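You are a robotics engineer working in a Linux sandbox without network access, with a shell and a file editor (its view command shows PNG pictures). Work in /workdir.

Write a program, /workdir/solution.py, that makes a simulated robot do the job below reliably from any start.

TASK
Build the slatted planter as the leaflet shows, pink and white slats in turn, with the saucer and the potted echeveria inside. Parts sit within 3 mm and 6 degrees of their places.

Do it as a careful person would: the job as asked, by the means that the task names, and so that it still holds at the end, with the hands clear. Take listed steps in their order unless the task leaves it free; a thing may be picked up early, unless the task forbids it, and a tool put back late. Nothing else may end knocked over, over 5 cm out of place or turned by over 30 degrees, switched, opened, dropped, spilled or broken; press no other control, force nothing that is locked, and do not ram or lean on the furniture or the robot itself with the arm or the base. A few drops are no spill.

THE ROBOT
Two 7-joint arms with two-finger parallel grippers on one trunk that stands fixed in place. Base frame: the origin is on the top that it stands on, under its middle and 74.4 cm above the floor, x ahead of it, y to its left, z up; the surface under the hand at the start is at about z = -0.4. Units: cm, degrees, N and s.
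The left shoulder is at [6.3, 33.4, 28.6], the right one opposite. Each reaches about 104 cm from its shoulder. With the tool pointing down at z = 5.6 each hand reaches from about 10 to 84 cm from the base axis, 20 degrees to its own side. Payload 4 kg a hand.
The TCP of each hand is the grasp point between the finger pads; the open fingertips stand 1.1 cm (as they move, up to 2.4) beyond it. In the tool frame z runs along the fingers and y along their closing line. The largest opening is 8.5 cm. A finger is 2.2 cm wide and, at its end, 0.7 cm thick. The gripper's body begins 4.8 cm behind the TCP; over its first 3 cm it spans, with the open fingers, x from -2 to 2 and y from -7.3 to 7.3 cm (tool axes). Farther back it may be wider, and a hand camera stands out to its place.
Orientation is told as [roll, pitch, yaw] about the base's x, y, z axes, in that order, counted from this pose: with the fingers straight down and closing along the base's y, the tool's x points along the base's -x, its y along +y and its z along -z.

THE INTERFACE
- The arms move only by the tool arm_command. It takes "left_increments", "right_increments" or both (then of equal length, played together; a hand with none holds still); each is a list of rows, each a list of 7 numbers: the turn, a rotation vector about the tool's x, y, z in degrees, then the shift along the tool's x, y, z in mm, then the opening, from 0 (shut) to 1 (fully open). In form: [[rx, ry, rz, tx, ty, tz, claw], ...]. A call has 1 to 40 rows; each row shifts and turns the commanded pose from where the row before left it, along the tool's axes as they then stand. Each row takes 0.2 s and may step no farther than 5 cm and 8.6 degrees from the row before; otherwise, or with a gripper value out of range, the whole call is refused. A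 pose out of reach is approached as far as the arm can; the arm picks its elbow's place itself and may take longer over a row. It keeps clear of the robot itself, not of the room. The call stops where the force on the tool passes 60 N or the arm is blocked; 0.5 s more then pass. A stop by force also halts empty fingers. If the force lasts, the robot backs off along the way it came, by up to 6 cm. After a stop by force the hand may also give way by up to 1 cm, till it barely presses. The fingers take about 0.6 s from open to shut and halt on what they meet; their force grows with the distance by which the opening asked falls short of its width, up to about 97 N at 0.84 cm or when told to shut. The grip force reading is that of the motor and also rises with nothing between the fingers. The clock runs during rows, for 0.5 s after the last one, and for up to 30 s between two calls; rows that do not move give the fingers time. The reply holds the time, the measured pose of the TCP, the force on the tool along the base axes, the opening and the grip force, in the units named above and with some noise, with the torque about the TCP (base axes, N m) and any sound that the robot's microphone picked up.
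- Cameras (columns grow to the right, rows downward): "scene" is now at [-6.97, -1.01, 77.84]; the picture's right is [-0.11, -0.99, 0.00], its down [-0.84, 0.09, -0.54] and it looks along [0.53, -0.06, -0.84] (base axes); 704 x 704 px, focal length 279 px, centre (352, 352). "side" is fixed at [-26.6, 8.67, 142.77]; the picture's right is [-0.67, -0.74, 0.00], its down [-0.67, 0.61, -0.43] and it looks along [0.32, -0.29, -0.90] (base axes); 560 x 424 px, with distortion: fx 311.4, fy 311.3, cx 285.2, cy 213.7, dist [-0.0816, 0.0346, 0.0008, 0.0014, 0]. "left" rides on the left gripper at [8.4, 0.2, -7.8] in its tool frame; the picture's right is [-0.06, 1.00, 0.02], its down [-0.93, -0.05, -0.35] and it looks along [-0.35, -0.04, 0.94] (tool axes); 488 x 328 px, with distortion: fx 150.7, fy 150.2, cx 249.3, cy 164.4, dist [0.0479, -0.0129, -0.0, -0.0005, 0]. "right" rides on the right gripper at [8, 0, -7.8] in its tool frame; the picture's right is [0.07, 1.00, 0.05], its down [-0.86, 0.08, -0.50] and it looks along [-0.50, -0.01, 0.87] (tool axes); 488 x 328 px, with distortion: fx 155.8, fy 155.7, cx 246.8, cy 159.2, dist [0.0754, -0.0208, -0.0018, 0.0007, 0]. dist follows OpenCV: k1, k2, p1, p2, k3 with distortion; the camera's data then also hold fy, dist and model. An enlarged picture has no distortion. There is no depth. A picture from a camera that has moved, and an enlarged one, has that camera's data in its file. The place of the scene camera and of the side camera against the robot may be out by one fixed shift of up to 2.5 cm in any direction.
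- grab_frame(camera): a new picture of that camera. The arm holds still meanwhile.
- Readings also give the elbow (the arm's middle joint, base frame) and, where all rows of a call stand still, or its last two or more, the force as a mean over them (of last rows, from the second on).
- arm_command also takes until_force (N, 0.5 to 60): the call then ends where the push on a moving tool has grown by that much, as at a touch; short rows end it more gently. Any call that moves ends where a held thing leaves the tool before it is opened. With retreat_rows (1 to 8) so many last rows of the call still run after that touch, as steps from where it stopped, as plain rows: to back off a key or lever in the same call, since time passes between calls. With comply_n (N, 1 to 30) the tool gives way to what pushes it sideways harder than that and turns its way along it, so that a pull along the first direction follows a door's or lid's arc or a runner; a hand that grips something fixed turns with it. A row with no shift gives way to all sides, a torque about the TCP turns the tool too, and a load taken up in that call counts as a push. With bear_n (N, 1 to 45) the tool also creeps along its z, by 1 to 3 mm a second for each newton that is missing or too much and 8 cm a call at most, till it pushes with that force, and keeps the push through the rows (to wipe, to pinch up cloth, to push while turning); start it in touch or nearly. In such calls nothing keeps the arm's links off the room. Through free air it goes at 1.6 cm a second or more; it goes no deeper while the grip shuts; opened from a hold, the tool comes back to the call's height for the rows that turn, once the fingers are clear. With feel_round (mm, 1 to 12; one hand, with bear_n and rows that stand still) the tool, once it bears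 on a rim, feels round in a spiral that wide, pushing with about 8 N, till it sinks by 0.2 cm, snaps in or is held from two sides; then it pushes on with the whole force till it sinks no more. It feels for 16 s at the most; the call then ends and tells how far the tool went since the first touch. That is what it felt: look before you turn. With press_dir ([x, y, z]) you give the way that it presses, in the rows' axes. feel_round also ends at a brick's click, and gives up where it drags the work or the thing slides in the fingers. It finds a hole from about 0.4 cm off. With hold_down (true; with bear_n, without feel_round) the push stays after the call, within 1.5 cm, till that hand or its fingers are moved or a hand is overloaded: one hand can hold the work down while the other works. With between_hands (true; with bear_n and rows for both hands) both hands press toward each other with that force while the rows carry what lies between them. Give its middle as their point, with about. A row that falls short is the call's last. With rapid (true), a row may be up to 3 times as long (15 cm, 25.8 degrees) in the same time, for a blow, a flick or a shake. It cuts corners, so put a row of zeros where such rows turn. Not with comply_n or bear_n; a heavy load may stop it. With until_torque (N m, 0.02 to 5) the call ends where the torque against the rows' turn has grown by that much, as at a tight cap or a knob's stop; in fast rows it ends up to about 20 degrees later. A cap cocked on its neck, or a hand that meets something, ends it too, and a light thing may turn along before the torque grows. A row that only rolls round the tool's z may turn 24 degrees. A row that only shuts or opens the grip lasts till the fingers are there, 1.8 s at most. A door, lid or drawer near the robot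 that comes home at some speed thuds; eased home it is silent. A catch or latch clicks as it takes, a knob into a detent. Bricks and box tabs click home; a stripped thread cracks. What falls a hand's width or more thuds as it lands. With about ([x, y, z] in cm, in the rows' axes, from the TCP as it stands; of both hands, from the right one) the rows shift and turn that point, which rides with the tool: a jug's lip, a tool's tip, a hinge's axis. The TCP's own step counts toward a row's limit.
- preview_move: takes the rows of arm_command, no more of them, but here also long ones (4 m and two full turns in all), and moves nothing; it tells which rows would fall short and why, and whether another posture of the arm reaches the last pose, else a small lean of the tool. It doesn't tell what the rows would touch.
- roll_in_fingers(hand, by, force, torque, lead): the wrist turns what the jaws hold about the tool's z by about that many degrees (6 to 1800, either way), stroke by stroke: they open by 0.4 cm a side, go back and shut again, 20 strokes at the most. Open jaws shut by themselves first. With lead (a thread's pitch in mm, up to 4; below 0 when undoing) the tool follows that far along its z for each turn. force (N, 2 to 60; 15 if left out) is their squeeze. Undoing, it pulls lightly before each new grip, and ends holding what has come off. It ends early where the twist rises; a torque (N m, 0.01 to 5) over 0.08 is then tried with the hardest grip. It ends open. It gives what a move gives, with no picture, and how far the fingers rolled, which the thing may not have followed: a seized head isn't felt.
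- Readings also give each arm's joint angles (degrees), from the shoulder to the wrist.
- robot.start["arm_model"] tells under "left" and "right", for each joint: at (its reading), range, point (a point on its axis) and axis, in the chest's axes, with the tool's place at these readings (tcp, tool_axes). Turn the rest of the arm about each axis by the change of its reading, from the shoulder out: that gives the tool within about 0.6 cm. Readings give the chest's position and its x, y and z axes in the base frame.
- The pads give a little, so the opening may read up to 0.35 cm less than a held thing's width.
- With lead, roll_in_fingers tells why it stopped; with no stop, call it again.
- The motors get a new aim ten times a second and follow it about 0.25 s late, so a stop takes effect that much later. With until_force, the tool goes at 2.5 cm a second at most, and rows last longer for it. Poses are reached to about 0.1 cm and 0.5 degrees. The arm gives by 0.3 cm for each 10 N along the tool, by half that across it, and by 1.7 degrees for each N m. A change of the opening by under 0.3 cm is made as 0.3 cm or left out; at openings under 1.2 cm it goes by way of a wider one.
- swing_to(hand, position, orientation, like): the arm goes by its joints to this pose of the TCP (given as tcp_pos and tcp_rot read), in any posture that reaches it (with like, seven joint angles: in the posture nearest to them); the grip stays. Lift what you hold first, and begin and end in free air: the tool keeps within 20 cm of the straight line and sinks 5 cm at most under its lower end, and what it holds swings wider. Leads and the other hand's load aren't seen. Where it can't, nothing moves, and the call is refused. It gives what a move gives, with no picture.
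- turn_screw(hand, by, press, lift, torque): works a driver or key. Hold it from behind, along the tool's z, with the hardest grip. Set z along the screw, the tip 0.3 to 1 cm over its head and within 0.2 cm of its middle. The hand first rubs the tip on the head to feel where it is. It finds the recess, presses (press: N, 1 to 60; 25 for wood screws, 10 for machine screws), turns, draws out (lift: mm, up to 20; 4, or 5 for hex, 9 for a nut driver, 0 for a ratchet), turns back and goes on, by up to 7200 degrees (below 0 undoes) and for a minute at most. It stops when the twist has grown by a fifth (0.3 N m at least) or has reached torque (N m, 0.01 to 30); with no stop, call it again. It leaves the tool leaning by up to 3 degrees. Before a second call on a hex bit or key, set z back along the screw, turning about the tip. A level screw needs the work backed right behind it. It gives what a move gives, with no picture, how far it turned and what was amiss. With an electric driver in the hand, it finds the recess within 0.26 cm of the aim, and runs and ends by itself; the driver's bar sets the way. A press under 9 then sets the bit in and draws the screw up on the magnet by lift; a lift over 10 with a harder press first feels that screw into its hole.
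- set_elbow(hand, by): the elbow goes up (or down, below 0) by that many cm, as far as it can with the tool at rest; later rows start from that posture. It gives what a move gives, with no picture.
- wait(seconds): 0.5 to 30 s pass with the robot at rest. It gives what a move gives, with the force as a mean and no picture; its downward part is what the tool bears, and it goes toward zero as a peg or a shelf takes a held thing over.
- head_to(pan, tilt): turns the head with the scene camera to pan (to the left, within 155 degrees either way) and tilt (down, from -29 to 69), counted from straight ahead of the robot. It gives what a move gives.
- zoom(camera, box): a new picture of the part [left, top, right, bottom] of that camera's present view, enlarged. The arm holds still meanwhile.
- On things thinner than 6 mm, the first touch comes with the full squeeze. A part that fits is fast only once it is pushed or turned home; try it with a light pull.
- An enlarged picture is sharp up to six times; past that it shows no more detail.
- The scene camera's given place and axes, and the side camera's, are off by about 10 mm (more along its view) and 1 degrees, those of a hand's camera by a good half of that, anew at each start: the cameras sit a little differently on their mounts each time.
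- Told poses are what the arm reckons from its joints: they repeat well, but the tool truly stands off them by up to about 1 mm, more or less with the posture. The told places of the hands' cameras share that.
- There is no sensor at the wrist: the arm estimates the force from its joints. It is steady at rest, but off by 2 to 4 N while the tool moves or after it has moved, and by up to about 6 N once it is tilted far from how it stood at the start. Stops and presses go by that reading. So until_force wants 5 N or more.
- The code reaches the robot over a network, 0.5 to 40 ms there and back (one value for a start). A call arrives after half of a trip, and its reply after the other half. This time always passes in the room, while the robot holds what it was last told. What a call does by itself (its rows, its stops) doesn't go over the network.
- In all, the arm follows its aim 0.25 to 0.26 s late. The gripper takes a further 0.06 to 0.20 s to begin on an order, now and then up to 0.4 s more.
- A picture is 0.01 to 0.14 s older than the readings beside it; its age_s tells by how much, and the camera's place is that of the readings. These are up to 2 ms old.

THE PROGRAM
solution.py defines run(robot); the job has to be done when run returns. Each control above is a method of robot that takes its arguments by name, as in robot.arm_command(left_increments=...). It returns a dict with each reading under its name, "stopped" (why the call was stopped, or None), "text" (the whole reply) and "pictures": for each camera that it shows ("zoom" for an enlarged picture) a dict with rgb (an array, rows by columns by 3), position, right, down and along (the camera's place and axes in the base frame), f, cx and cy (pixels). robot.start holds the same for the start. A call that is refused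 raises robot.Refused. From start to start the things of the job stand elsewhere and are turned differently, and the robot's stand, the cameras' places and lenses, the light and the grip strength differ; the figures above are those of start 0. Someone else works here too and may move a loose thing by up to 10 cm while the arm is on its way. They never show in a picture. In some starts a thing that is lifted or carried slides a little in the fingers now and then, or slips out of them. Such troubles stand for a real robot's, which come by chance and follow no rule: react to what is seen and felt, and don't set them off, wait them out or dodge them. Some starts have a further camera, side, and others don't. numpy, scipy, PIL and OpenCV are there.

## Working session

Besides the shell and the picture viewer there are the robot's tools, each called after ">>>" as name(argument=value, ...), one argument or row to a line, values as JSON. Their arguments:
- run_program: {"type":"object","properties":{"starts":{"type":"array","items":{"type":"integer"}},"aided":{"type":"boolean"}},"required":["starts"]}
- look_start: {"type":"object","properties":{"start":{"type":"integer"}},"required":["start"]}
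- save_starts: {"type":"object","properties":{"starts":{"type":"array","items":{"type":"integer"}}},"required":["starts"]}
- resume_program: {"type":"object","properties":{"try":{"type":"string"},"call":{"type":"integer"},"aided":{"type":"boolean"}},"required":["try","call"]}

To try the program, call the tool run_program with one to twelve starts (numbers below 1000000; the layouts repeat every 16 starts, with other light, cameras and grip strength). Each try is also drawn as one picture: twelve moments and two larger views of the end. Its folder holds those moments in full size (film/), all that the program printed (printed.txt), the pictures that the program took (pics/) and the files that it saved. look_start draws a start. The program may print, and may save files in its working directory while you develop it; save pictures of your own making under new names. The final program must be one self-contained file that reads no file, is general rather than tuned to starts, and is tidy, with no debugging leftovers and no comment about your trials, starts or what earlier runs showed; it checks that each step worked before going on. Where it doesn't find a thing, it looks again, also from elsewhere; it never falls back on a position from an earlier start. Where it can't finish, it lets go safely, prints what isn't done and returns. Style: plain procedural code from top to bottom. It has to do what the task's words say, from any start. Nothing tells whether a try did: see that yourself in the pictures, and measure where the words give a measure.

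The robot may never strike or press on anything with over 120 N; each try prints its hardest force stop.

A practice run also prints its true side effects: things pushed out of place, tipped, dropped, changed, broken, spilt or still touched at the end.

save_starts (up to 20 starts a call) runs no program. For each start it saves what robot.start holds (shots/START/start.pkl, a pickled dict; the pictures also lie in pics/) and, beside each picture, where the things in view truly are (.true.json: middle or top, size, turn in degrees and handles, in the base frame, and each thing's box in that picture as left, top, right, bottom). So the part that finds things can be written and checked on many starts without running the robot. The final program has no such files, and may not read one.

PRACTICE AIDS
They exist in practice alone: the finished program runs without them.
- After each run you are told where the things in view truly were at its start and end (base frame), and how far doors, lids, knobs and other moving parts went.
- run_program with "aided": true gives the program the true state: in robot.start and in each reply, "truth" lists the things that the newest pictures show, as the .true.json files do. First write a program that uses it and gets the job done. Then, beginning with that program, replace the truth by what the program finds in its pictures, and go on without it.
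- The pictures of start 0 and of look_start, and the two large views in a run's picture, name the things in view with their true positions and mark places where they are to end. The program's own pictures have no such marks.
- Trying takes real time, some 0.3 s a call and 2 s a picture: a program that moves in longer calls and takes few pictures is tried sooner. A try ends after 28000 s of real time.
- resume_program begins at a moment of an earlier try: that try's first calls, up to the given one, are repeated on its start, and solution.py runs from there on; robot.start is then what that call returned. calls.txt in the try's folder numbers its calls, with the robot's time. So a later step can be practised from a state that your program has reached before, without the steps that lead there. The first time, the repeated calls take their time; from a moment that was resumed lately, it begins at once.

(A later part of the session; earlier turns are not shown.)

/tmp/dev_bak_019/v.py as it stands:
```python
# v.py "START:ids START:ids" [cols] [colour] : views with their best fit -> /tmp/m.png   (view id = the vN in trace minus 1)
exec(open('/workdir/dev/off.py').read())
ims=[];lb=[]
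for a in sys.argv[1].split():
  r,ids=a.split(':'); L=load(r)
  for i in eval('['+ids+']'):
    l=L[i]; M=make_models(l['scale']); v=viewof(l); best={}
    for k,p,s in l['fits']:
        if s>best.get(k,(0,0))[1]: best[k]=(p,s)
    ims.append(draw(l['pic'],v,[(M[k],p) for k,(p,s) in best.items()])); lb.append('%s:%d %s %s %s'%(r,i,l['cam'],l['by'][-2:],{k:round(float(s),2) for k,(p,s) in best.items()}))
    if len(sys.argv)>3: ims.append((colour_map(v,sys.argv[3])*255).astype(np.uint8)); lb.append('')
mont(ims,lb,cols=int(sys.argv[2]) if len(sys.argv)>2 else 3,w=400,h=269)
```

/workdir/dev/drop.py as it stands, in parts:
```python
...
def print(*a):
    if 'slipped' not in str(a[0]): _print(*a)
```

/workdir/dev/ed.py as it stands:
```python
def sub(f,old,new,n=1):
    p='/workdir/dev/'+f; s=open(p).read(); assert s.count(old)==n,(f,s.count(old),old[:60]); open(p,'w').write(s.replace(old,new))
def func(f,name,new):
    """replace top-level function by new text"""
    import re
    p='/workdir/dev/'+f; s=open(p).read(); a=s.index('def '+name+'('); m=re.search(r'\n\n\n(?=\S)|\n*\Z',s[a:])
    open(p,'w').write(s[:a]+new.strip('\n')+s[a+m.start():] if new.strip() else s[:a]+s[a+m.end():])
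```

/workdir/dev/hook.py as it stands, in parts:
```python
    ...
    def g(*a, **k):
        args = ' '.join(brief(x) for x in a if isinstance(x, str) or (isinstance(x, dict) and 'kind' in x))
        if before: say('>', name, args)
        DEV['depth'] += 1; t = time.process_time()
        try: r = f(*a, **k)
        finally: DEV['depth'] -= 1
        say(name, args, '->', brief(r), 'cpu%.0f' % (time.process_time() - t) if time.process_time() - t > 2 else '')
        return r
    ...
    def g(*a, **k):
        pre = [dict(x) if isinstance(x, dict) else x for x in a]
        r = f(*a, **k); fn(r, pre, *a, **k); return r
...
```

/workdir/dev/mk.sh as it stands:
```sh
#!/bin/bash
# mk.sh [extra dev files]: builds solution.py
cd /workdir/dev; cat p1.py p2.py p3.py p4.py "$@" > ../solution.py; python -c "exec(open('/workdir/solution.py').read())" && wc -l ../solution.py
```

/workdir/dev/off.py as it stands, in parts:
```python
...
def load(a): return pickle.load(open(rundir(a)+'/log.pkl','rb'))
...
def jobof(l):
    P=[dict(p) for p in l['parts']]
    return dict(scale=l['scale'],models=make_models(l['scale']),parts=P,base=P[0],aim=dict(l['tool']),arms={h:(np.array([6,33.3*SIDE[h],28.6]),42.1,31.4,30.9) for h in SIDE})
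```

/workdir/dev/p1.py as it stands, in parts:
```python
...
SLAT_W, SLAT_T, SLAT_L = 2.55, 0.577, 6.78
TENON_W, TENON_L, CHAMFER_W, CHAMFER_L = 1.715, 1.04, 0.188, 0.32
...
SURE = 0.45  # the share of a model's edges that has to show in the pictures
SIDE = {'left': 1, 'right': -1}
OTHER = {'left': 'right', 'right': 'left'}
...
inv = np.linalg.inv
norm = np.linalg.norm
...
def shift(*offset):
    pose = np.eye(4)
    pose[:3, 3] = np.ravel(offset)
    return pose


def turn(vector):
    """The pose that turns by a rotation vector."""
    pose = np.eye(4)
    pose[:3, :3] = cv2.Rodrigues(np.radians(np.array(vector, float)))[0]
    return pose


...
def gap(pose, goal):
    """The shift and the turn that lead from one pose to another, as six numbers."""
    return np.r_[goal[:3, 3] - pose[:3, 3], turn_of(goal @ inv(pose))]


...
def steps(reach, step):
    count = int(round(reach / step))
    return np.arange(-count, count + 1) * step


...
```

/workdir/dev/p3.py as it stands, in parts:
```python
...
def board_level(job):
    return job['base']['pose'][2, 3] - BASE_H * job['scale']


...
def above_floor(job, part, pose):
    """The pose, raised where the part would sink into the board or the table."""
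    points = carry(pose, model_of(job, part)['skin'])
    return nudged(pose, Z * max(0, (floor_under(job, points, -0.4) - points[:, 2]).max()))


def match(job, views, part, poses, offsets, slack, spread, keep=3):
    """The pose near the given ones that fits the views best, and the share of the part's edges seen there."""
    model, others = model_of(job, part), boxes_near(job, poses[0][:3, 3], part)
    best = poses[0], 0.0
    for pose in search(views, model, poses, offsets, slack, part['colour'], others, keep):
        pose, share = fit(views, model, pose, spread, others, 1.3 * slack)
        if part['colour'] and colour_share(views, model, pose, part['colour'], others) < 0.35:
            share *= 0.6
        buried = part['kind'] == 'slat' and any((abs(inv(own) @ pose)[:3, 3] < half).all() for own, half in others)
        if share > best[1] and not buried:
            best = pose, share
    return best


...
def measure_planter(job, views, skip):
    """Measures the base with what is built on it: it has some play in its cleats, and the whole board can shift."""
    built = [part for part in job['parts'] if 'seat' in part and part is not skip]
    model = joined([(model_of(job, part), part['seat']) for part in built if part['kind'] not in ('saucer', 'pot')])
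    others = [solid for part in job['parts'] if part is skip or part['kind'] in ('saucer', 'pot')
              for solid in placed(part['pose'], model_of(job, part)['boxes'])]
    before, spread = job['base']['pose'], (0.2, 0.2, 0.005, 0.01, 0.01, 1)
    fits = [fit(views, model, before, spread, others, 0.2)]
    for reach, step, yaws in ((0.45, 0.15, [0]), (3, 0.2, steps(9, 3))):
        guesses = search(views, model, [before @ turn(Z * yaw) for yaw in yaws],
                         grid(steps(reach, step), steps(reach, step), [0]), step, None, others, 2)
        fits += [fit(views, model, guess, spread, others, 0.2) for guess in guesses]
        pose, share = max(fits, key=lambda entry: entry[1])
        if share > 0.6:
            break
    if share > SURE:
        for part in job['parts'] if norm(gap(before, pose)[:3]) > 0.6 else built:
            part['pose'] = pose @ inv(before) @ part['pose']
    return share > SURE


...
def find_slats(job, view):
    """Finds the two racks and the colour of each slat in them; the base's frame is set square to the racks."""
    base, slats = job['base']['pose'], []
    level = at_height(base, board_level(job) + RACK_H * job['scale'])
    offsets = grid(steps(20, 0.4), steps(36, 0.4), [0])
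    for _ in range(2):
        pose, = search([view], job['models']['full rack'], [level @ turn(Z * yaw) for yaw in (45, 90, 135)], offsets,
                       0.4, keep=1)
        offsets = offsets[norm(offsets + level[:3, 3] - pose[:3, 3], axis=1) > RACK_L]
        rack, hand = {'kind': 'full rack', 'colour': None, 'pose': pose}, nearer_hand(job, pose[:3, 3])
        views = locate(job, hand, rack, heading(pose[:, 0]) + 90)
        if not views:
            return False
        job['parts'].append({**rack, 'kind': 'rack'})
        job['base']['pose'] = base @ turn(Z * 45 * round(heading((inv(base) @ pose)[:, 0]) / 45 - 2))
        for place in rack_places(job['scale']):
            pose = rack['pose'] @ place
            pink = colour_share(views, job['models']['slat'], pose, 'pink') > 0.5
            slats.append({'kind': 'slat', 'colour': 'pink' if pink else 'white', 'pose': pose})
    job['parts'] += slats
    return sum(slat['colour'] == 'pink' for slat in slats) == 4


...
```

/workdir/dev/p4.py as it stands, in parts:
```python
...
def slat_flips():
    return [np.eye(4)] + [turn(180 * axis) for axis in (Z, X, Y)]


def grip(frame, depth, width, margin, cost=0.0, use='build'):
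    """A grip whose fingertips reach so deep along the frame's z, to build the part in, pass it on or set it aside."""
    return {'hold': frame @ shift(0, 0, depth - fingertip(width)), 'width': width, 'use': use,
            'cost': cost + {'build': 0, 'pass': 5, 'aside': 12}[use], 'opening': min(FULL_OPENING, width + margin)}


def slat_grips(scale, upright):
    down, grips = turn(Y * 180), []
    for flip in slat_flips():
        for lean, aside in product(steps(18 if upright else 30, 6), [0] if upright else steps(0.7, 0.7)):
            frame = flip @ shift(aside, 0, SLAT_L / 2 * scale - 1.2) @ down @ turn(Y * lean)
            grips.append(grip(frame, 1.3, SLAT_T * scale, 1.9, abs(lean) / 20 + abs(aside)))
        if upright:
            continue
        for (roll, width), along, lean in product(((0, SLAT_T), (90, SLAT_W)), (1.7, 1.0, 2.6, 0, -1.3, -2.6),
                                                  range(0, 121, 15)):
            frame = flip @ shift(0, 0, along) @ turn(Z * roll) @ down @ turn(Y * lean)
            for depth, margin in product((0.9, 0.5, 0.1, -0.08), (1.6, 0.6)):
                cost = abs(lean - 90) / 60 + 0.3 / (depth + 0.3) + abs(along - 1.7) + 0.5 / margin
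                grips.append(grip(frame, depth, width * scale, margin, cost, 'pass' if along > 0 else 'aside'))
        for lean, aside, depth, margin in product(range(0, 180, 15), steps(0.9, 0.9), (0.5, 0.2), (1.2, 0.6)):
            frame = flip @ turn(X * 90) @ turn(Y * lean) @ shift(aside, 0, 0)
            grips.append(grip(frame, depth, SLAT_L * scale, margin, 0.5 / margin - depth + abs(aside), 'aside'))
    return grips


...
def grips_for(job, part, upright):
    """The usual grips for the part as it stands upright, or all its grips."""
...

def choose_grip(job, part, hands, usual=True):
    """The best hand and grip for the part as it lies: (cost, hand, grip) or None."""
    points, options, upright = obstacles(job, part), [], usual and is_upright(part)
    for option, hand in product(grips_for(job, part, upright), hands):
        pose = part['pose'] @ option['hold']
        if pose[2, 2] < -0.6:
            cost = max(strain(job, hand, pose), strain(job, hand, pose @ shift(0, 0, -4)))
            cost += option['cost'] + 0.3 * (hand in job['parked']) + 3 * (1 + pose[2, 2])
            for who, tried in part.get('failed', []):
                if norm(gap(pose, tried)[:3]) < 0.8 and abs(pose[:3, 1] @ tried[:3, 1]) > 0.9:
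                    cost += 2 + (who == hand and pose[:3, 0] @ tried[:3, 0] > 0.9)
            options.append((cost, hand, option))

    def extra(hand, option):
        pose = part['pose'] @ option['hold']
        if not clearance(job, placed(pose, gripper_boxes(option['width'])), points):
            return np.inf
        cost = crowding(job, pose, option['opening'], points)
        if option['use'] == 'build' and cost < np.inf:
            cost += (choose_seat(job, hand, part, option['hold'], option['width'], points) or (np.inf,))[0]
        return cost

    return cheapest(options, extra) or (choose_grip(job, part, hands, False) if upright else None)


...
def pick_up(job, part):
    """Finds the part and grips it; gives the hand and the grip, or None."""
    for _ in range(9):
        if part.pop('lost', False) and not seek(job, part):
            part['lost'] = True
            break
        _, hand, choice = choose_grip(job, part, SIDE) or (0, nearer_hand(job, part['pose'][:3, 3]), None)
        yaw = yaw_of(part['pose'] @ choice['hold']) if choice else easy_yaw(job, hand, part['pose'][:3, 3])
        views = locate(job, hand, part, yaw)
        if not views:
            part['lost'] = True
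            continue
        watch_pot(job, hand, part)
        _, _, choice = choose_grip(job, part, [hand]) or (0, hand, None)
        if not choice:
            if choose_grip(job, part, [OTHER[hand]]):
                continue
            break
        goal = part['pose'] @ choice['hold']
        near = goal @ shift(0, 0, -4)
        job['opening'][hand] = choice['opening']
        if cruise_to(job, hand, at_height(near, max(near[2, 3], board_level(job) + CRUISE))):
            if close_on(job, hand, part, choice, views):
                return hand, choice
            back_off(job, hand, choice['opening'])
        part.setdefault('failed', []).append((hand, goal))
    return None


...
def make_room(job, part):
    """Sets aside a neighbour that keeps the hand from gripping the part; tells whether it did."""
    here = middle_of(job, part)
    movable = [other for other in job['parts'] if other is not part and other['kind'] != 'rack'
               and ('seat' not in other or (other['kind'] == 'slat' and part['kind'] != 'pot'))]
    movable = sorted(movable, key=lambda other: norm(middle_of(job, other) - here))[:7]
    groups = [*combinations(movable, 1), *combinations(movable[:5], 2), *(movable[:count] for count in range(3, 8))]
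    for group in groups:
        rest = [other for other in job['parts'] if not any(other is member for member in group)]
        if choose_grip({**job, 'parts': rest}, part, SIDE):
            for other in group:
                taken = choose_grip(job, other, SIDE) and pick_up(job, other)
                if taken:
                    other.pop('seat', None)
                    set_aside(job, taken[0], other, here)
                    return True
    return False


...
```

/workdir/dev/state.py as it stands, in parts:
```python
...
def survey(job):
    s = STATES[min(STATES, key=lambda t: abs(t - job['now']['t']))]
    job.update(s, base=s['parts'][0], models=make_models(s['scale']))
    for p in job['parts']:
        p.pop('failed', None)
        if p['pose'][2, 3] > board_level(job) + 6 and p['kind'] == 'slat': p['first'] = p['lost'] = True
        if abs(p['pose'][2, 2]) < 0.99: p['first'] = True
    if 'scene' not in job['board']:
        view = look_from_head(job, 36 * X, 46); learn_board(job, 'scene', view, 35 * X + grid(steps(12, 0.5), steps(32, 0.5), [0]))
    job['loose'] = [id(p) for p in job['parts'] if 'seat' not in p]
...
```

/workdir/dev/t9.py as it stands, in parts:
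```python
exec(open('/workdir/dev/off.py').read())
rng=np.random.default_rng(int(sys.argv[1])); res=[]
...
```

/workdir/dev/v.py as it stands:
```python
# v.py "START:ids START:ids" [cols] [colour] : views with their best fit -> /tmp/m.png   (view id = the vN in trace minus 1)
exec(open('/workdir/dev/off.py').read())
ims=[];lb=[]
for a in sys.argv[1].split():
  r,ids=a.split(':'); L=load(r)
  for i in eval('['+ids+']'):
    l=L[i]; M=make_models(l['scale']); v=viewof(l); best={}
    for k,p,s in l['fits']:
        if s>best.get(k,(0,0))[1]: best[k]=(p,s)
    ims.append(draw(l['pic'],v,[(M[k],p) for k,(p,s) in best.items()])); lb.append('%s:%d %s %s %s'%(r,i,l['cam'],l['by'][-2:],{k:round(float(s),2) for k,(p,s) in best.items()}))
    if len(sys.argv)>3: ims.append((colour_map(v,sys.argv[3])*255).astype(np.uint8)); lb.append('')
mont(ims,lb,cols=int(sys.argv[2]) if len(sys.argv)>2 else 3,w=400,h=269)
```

```bash
cd /workdir/dev && cat > /tmp/e.py <<'EOF'
import sys; sys.path.insert(0,'/workdir/dev')
from ed import *
sub('p3.py','''        buried = part['kind'] == 'slat' and any((abs(inv(own) @ pose)[:3, 3] < half).all() for own, half in others)
        if share > best[1] and not buried:
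''','''        buried = any((abs(inv(frame) @ pose)[:3, 3] < half + 0.15).all() for frame, half in others)
        if share > best[1] and not (buried and part['kind'] == 'slat'):
''')
sub('p4.py','''def choose_grip(job, part, hands, usual=True):
    """The best hand and grip for the part as it lies: (cost, hand, grip) or None."""''','''def choose_grip(job, part, change=0.3, usual=True):
    """The best hand and grip for the part as it lies, with a cost for changing hands: (cost, hand, grip) or None."""''')
sub('p4.py',"product(grips_for(job, part, upright), hands)","product(grips_for(job, part, upright), SIDE)")
sub('p4.py',"0.3 * (hand in job['parked'])","change * (hand in job['parked'])")
sub('p4.py',"choose_grip(job, part, hands, False)","choose_grip(job, part, change, False)")
sub('p4.py','''        _, _, choice = choose_grip(job, part, [hand]) or (0, hand, None)
        if not choice:
            if choose_grip(job, part, [OTHER[hand]]):
                continue
            break
''','''        _, better, choice = choose_grip(job, part, 3) or (0, hand, None)
        if not choice:
            break
        if better != hand:
            continue
''')
sub('p4.py',"choose_grip(job, part, SIDE)","choose_grip(job, part)",2)
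sub('p4.py',"part, SIDE):","part):")
sub('p4.py',"choose_grip(job, other, SIDE)","choose_grip(job, other)")
EOF
python /tmp/e.py; sed -i 's/,SIDE)/)/g' t9.py; cat > /tmp/t.py <<'EOF'
exec(open('/workdir/dev/off.py').read())
for r,i,at in (('019_start210',60,(25.2,3.5)),('019_start215',102,(24,15.8))):
    L=load(r); job=jobof(L[i]); job['parked']=set()
    p=min([q for q in job['parts'] if q['kind']=='slat'],key=lambda q:norm(q['pose'][:2,3]-at))
    t=time.time(); g=choose_grip(job,p); print(r,p['pose'][:3,3],p['pose'][2,2],g and (g[0],g[1],g[2]['use'],g[2]['width'],g[2]['opening']),time.time()-t)
    print((inv(job['base']['pose'])@p['pose'])[:3])
EOF
python /tmp/t.py; python t9.py 1 019_start208 019_start209 019_start211
```

```text
019_start210 [25.23  3.53  1.13] -0.08172047808002238 None 1.7227635383605957
[[ 0.77 -0.01  0.64 -4.68]
 [ 0.63 -0.11 -0.77 -4.46]
 [ 0.08  0.99 -0.08 -1.07]]
019_start215 [23.95 15.74  5.33] 0.9999026779512418 (np.float64(9.293880631037538), 'left', 'pass', np.float64(2.650767135088418), np.float64(4.250767135088418)) 1.3873662948608398
[[ 0.02 -1.   -0.01 -3.75]
 [ 1.    0.02  0.   18.31]
 [-0.   -0.01  1.    3.26]]
019_start211 NONE [ -0.65 -23.21] 96 [ 35.45 -23.79]
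{'aside': 15, 'NONE': 1, 'pass': 59}
```

```bash
cd /workdir/dev && cat > /tmp/t2.py <<'EOF'
exec(open('/workdir/dev/off.py').read())
_sg=slat_grips
def slat_grips(scale,upright):
    G=[]
    for flip in slat_flips():
        for along,lean,depth,margin in product((3.6,3.9),range(45,136,15),(0.2,0.1,-0.08),(0.6,0.3)):
            frame = flip @ shift(0, 0, along) @ turn(Z * 90) @ turn(Y*180) @ turn(Y * lean)
            G.append(grip(frame,depth,TENON_W*scale,margin,0,'pass'))
        for lean, aside, depth, margin,sk in product(range(0, 180, 15), steps(1.5, 0.3), (0.2,0.1,0), (0.6,),(0,)):
            frame = flip @ turn(X * 90) @ turn(Y * lean) @ shift(aside, 0, 0)
            g=grip(frame, depth, SLAT_L * scale, margin, 0.5 / margin - depth + abs(aside), 'aside'); g['i']=(lean,aside,depth); G.append(g)
    return G
for r,i,at in (('019_start210',60,(25.2,3.5)),):
    L=load(r); job=jobof(L[i]); job['parked']=set()
    p=min([q for q in job['parts'] if q['kind']=='slat'],key=lambda q:norm(q['pose'][:2,3]-at))
    t=time.time(); g=choose_grip(job,p); print(g)
EOF
python /tmp/t2.py
```

```text
(np.float64(8.857269145636856), 'right', {'hold': array([[ 0.  ,  1.  , -0.  ,  0.  ],
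       [-0.71,  0.  , -0.71,  1.74],
       [-0.71,  0.  ,  0.71, -5.64],
       [ 0.  ,  0.  ,  0.  ,  1.  ]]), 'width': np.float64(1.6665608882673135), 'use': 'pass', 'cost': 5, 'opening': np.float64(1.9665608882673136)})
```

```bash
cd /workdir/dev && sed -i 's/(3.6,3.9),range(45,136,15),(0.2,0.1,-0.08),(0.6,0.3)/(AL,),range(0,121,15),(0.9,0.5,0.1,-0.08),(0.6,)/; s/^_sg=slat_grips/AL=float(sys.argv[1])/' /tmp/t2.py && for a in 3.3 3.6 3.9; do python /tmp/t2.py $a | tr -d '\n' | tr -s ' '; echo; done
```

```text
(np.float64(13.9979324313732), 'right', {'hold': array([[ 1. , 0. , 0. , -0.3 ], [ 0. , 0. , -1. , 1.73], [ 0. , 1. , 0. , -0. ], [ 0. , 0. , 0. , 1. ]]), 'width': np.float64(6.588503103470779), 'use': 'aside', 'cost': np.float64(13.133333333333333), 'opening': np.float64(7.1885031034707785), 'i': (0, np.float64(-0.3), 0)})
(np.float64(13.9979324313732), 'right', {'hold': array([[ 1. , 0. , 0. , -0.3 ], [ 0. , 0. , -1. , 1.73], [ 0. , 1. , 0. , -0. ], [ 0. , 0. , 0. , 1. ]]), 'width': np.float64(6.588503103470779), 'use': 'aside', 'cost': np.float64(13.133333333333333), 'opening': np.float64(7.1885031034707785), 'i': (0, np.float64(-0.3), 0)})
(np.float64(10.454032571552926), 'right', {'hold': array([[ 0. , 1. , -0. , 0. ], [-0.5 , 0. , -0.87, 2.14], [-0.87, 0. , 0.5 , -5.13], [ 0. , 0. , 0. , 1. ]]), 'width': np.float64(1.6665608882673135), 'use': 'pass', 'cost': 5, 'opening': np.float64(2.2665608882673136)})
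```

```bash
cd /workdir/dev && python - <<'EOF'
from ed import *
sub('p4.py',"steps(0.9, 0.9), (0.5, 0.2), (1.2, 0.6)):","steps(0.7, 0.7), (0.5, 0.2, 0), (1.2, 0.6)):")
sub('p4.py',"0.5 / margin - depth + abs(aside), 'aside'))","0.5 / margin - 4 * depth + abs(aside), 'aside'))")
EOF
python /tmp/t.py | grep start; python res.py 019_start210:60 019_start215:102 019_start212:58 019_start213:221 && ./mk.sh hook.py state.py
```

```text
019_start210 [25.23  3.53  1.13] -0.08172047808002238 (np.float64(13.26372263899423), 'right', 'aside', np.float64(6.588503103470779), np.float64(7.788503103470779)) 1.0417914390563965
019_start215 [23.95 15.74  5.33] 0.9999026779512418 (np.float64(9.293880631037538), 'left', 'pass', np.float64(2.650767135088418), np.float64(4.250767135088418)) 1.3712348937988281
019_start210 call 227 374.8 374.8
019_start215 call 391 585.7 585.7
019_start212 call 177 277.9 277.9
019_start213 call 857 1252.0 1252.0
1593 ../solution.py
```

```bash
cd /workdir/dev && python - <<'EOF'
from ed import *
for f in ('state.py','res.py'):
    sub(f,"        if abs(p['pose'][2, 2]) < 0.99: p['first'] = True\n","        if abs(p['pose'][2, 2]) < 0.99 or (p['kind'] == 'slat' and p['pose'][2, 3] > board_level(job) + 4.6) or norm(gap(p['pose'], job['base']['pose'])[:2]) < 5: p['first'] = True\n")
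EOF
./mk.sh hook.py state.py
```

```text
1593 ../solution.py
```

>>> resume_program(
  try="019_start215",
  call=391,
  aided=true,
)

```text
start 215: the program ran to its end; ended at 692 s after 79 calls; force stops 0; side effects: none; picture: runs/020_start215/film.png
truly, at the start (base frame, cm): pink slat middle [21.4, 23.1, 4.4], turned 100.0 degrees; white slat middle [22.8, 14.9, 4.4], turned 100.0 degrees; pink slat middle [22.1, 19.0, 4.4], turned 100.0 degrees; white slat middle [23.5, 10.8, 4.4], turned 100.0 degrees; pink slat middle [30.1, -28.4, 4.4], turned -80.0 degrees; white slat middle [28.0, -16.1, 4.4], turned -80.0 degrees; pink slat middle [29.4, -24.3, 4.4], turned 100.0 degrees; white slat middle [28.7, -20.2, 4.4], turned 100.0 degrees; top ring middle [34.7, 18.3, 1.8], turned -101.0 degrees; drip saucer middle [47.1, -3.6, 1.5], turned -68.0 degrees; potted echeveria middle [41.9, -28.8, 5.8], turned -48.0 degrees; planter leaflet middle [61.5, 3.4, 12.8], turned -80.0 degrees; planter project board middle [34.6, -1.1, 0.7], turned -80.0 degrees; planter base middle [30.6, -1.8, 1.3], turned -80.0 degrees
truly, at the end (base frame, cm): pink slat middle [29.9, 2.4, 4.7], turned -171.0 degrees; white slat middle [22.8, 14.9, 4.4], turned 99.0 degrees; pink slat middle [34.6, -1.0, 4.7], turned -81.0 degrees; white slat middle [23.5, 10.8, 4.4], turned 100.0 degrees; pink slat middle [31.2, -5.7, 4.7], turned -171.0 degrees; white slat middle [28.0, -16.1, 4.4], turned -80.0 degrees; pink slat middle [26.6, -2.3, 4.7], turned 100.0 degrees; white slat middle [28.7, -20.2, 4.4], turned 100.0 degrees; top ring middle [34.7, 18.3, 1.8], turned -101.0 degrees; drip saucer middle [30.7, -1.6, 2.2], turned -79.0 degrees; potted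 echeveria middle [41.9, -28.8, 5.8], turned -48.0 degrees; cactus middle [38.8, 58.7, 7.6], turned 117.0 degrees; yellow t-shirt middle [17.8, 52.4, 3.0], its own corners (two of the hem, then the upper outer ends) [[12.3, 49.0, -0.4], [16.5, 54.5, -0.4], [28.4, 53.1, -0.4], [20.8, 49.0, -0.4]], the middle of its top edge [19.7, 50.5, 7.2], 17% lying open
The planter is built.
```

>>> resume_program(
  try="019_start210",
  call=227,
  aided=true,
)

```text
start 210: the program ran to its end; ended at 488 s after 88 calls; force stops 0; side effects: none; picture: runs/021_start210/film.png
truly, at the start (base frame, cm): pink slat middle [23.8, 20.7, 4.3], turned -86.0 degrees; white slat middle [22.9, 32.4, 4.3], turned 94.0 degrees; pink slat middle [23.2, 28.5, 4.3], turned 94.0 degrees; white slat middle [26.0, -8.6, 4.3], turned -86.0 degrees; pink slat middle [25.7, -4.7, 4.3], turned 94.0 degrees; white slat middle [26.3, -12.5, 4.3], turned 94.0 degrees; pink slat middle [23.5, 24.6, 4.3], turned 94.0 degrees; white slat middle [26.6, -16.4, 4.3], turned 94.0 degrees; top ring middle [35.3, 28.7, 1.9], turned -71.0 degrees; drip saucer middle [44.2, 12.0, 1.6], turned 30.0 degrees; potted echeveria middle [36.9, -19.4, 5.6], turned 82.0 degrees; planter base middle [29.4, 8.4, 1.4], turned -86.0 degrees; planter project board middle [33.1, 8.7, 0.9], turned -86.0 degrees; planter leaflet middle [60.0, 9.3, 13.0], turned -87.0 degrees; brush pot middle [41.4, 65.6, 4.5], turned -17.0 degrees; yellow t-shirt middle [21.3, 63.6, 3.2], its own corners (two of the hem, then the upper outer ends) [[15.5, 60.6, -0.1], [20.2, 65.7, -0.1], [32.0, 63.3, -0.1], [24.0, 59.8, -0.2]], the middle of its top edge [23.1, 61.5, 7.4], 17% lying open
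truly, at the end (base frame, cm): pink slat middle [23.8, 20.7, 4.3], turned -86.0 degrees; white slat middle [22.9, 32.4, 4.3], turned 94.0 degrees; pink slat middle [25.7, 8.0, 4.6], turned -86.0 degrees; white slat middle [26.0, -8.6, 4.3], turned -86.0 degrees; pink slat middle [29.2, 12.1, 4.6], turned 4.0 degrees; white slat middle [26.3, -12.5, 4.3], turned 94.0 degrees; pink slat middle [23.5, 24.6, 4.3], turned 94.0 degrees; white slat middle [26.6, -16.4, 4.3], turned 94.0 degrees; top ring middle [35.3, 28.7, 1.9], turned -71.0 degrees; drip saucer middle [29.4, 8.2, 2.3], turned 26.0 degrees; potted echeveria middle [36.9, -19.4, 5.6], turned 82.0 degrees; yellow t-shirt middle [21.3, 63.6, 3.2], its own corners (two of the hem, then the upper outer ends) [[15.5, 60.6, -0.1], [20.2, 65.7, -0.1], [32.0, 63.3, -0.1], [24.0, 59.8, -0.2]], the middle of its top edge [23.1, 61.5, 7.4], 17% lying open; brush pot middle [41.4, 65.6, 4.5], turned -17.0 degrees; clear tub middle [-2.1, 58.9, 6.3], turned -49.0 degrees
The planter is built.
```

>>> resume_program(
  try="019_start213",
  call=857,
  aided=true,
)

```text
start 213: the program ran to its end; ended at 1561 s after 131 calls; force stops 0; side effects: none; picture: runs/022_start213/film.png
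truly, at the start (base frame, cm): pink slat middle [25.1, -22.4, 4.0], turned -99.0 degrees; white slat middle [31.4, 18.2, 4.0], turned 81.0 degrees; pink slat middle [30.2, 10.5, 4.0], turned -99.0 degrees; white slat middle [30.8, 14.3, 4.0], turned -99.0 degrees; pink slat middle [25.7, -18.5, 4.0], turned 81.0 degrees; white slat middle [24.5, -26.2, 4.0], turned 81.0 degrees; pink slat middle [29.6, 6.6, 4.0], turned -99.0 degrees; white slat middle [23.9, -30.1, 4.0], turned 81.0 degrees; top ring middle [41.1, 10.3, 1.6], turned -71.0 degrees; drip saucer middle [45.4, -24.5, 1.3], turned 114.0 degrees; potted echeveria middle [31.1, -34.3, 5.3], turned 7.0 degrees; planter leaflet middle [62.9, -11.4, 12.7], turned -99.0 degrees; planter base middle [32.2, -6.7, 1.1], turned -99.0 degrees; planter project board middle [35.9, -7.2, 0.5], turned -99.0 degrees; cactus middle [57.3, -56.8, 7.5], turned 69.0 degrees
truly, at the end (base frame, cm): pink slat middle [28.3, -6.1, 4.3], turned -98.0 degrees; white slat middle [26.4, 17.0, 0.5], turned 177.0 degrees; pink slat middle [39.5, -6.2, 0.9], turned -30.0 degrees; white slat middle [29.7, -3.4, 4.3], turned 37.0 degrees; pink slat middle [31.0, -10.5, 4.5], turned -8.0 degrees; white slat middle [33.3, -18.4, 0.5], turned 55.0 degrees; pink slat middle [32.9, -3.2, 4.4], turned -7.0 degrees; white slat middle [35.1, -3.8, 4.4], turned 127.0 degrees; top ring middle [34.1, -4.1, 5.2], turned -97.0 degrees; drip saucer middle [32.0, -6.6, 1.9], turned 122.0 degrees; potted echeveria middle [36.5, -16.8, 3.1], turned 81.0 degrees; yellow t-shirt middle [37.0, 48.9, 2.9], its own corners (two of the hem, then the upper outer ends) [[30.7, 47.4, -0.4], [36.4, 51.3, -0.4], [47.3, 46.2, -0.4], [38.8, 44.6, -0.5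]], the middle of its top edge [38.2, 46.5, 7.1], 17% lying open; cactus middle [57.3, -56.8, 7.5], turned 69.0 degrees; clear tub middle [60.9, 44.1, 6.0], turned 37.0 degrees
Not done; still to be built in: top ring, potted echeveria.
```

```bash
cd /workdir/runs && grep -v " match " 022_start213/trace.txt | cut -c1-230 | head -40
```

```text
1229.1 v0   > install pot/clay@[32.24 -6.77  9.28]
1240.1 v2    planter False [0. 0. 0.] [0.2  0.21 0.15 0.2  0.18]
1245.3 v4    planter False [0. 0. 0.] [0.2  0.17 0.2  0.2  0.17]
1245.3 v4    seated False [('[ 0.  0. -0. -0. -0. -0.]', np.float64(0.2))] TRUE-EST [ 1.99  2.51 -1.56] tilt 35
1245.3 v4   install pot/clay@[32.24 -6.77  9.28] -> True 
1245.3 v4   > install ring/wood@[32.11 -6.61  7.24]
1245.3 v4    > seek ring/wood@[32.11 -6.61  7.24]
1254.9 v5     spot_upright ring/wood@[32.11 -6.61  2.07] -> False 
1254.9 v5     likely_places ring/wood@[32.11 -6.61  2.07] -> [2] 
1259.7 v8     identify ring/wood@[32.11 -6.61  2.07] -> False cpu31
1294.2 v11    identify ring/wood@[32.11 -6.61  2.07] -> True cpu10
1294.2 v11   seek ring/wood@[32.11 -6.61  7.24] -> True cpu41
1294.2 v11   choose_grip ring/wood@[ 25.98 -21.97   5.3 ] -> (5.64 right grip([  5.6   0.    0.5  69.3 -69.3 -69.3] w0.97 o2.6 pass)) 
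1306.9 v13   > seek ring/wood@[ 25.98 -21.97   5.3 ]
1308.4 v14    spot_upright ring/wood@[ 25.98 -21.97   2.07] -> False 
1308.4 v14    likely_places ring/wood@[ 25.98 -21.97   2.07] -> [2] 
1312.5 v17    identify ring/wood@[ 25.98 -21.97   2.07] -> True cpu21
1312.5 v17   seek ring/wood@[ 25.98 -21.97   5.3 ] -> True cpu21
1312.5 v17   choose_grip ring/wood@[ 25.77 -24.42   5.8 ] -> (6.10 right grip([   4.     4.     0.5  -41.8 -100.8  100.8] w0.97 o2.6 pass)) 
1339.8 v19   > seek ring/wood@[ 25.77 -24.42   5.8 ]
1345.2 v20    spot_upright ring/wood@[ 25.77 -24.42   2.07] -> False 
1345.2 v20    likely_places ring/wood@[ 25.77 -24.42   2.07] -> [2] 
1349.3 v23    identify ring/wood@[ 25.77 -24.42   2.07] -> True cpu11
1349.3 v23   seek ring/wood@[ 25.77 -24.42   5.8 ] -> True cpu11
1349.3 v23   choose_grip ring/wood@[ 26.01 -22.06   5.34] -> (5.64 right grip([  5.6   0.    0.5  69.3 -69.3 -69.3] w0.97 o2.6 pass)) 
1362.6 v25   > seek ring/wood@[ 26.01 -22.06   5.34]
1364.1 v26    spot_upright ring/wood@[ 26.01 -22.06   2.07] -> False 
1364.1 v26    likely_places ring/wood@[ 26.01 -22.06   2.07] -> [1] 
1368.2 v29    identify ring/wood@[ 26.01 -22.06   2.07] -> True cpu19
1368.2 v29   seek ring/wood@[ 26.01 -22.06   5.34] -> True cpu20
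1368.2 v29   choose_grip ring/wood@[ 25.49 -24.54   5.3 ] -> (6.05 right grip([  4.    4.    0.5  84.9 -35.2 -35.2] w0.97 o2.6 pass)) 
1389.9 v31   > seek ring/wood@[ 25.49 -24.54   5.3 ]
1391.7 v32    spot_upright ring/wood@[ 25.49 -24.54   2.07] -> False 
1391.7 v32    likely_places ring/wood@[ 25.49 -24.54   2.07] -> [2] 
1396.1 v35    identify ring/wood@[ 25.49 -24.54   2.07] -> True cpu21
1396.1 v35   seek ring/wood@[ 25.49 -24.54   5.3 ] -> True cpu22
1396.1 v35   choose_grip ring/wood@[ 26.27 -22.34   6.08] -> (5.98 right grip([  5.6   0.    0.5  69.3 -69.3 -69.3] w0.97 o2.6 pass)) 
1419.7 v37   > seek ring/wood@[ 26.27 -22.34   6.08]
1421.3 v38    spot_upright ring/wood@[ 26.27 -22.34   2.07] -> False 
1421.3 v38    likely_places ring/wood@[ 26.27 -22.34   2.07] -> [2] 
```

```bash
cd /workdir/runs && for k in ring saucer pot; do echo $k; for f in 01[1-9]_*/trace.txt 022*/trace.txt; do grep -B1 "identify $k.*True" $f | grep " match " | sed -E 's/.*\] ([0-9.]+)\).*/\1/' | tr '\n' ' ' | sed "s|.\+|${f%%/*}: &\| |"; done; echo; done; cd ../dev; python v.py "022_start213:0,1,9" 3
```

```text
ring
014_start202: 0.98 | 014_start204: 1.00 | 014_start206: 0.97 | 019_start213: 0.98 | 022_start213: 0.48 0.53 0.51 0.52 0.51 0.54 0.53 0.51 0.55 | 
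saucer
014_start200: 0.81 | 014_start201: 0.83 | 014_start203: 0.91 | 014_start207: 0.81 | 019_start210: 0.90 | 019_start212: 0.90 | 019_start215: 0.85 | 019_start218: 0.70 0.89 | 019_start223: 0.91 | 
pot
012_start30: 0.68 | 014_start202: 0.76 0.79 0.83 0.74 | 014_start205: 0.96 | 014_start207: 0.91 | 019_start208: 0.89 | 019_start209: 0.85 | 019_start213: 0.80 | 019_start214: 0.89 0.76 0.79 | 019_start222: 0.95 | 019_start223: 0.84 | 
```

View /tmp/m.png

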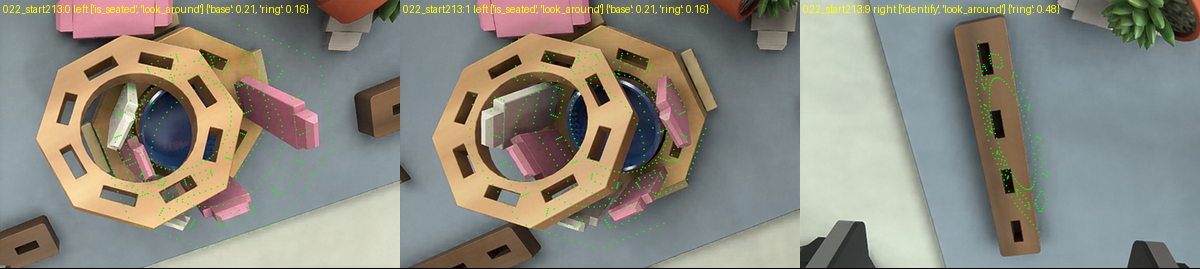

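```bash
cd /workdir/dev && python - <<'EOF'
from ed import *
sub('p3.py',"{**rack, 'kind': 'rack'}","{**rack, 'kind': 'rack', 'colour': 'wood'}")
sub('p4.py',"""        if share > SURE:
            part['pose'] = above_floor(job, part, pose)
            return True""","""        if share > SURE * (1 if part['kind'] == 'slat' else 1.3):
            part['pose'] = above_floor(job, part, pose)
            return True""")
EOF
./mk.sh hook.py
```

```text
1570 ../solution.py
```

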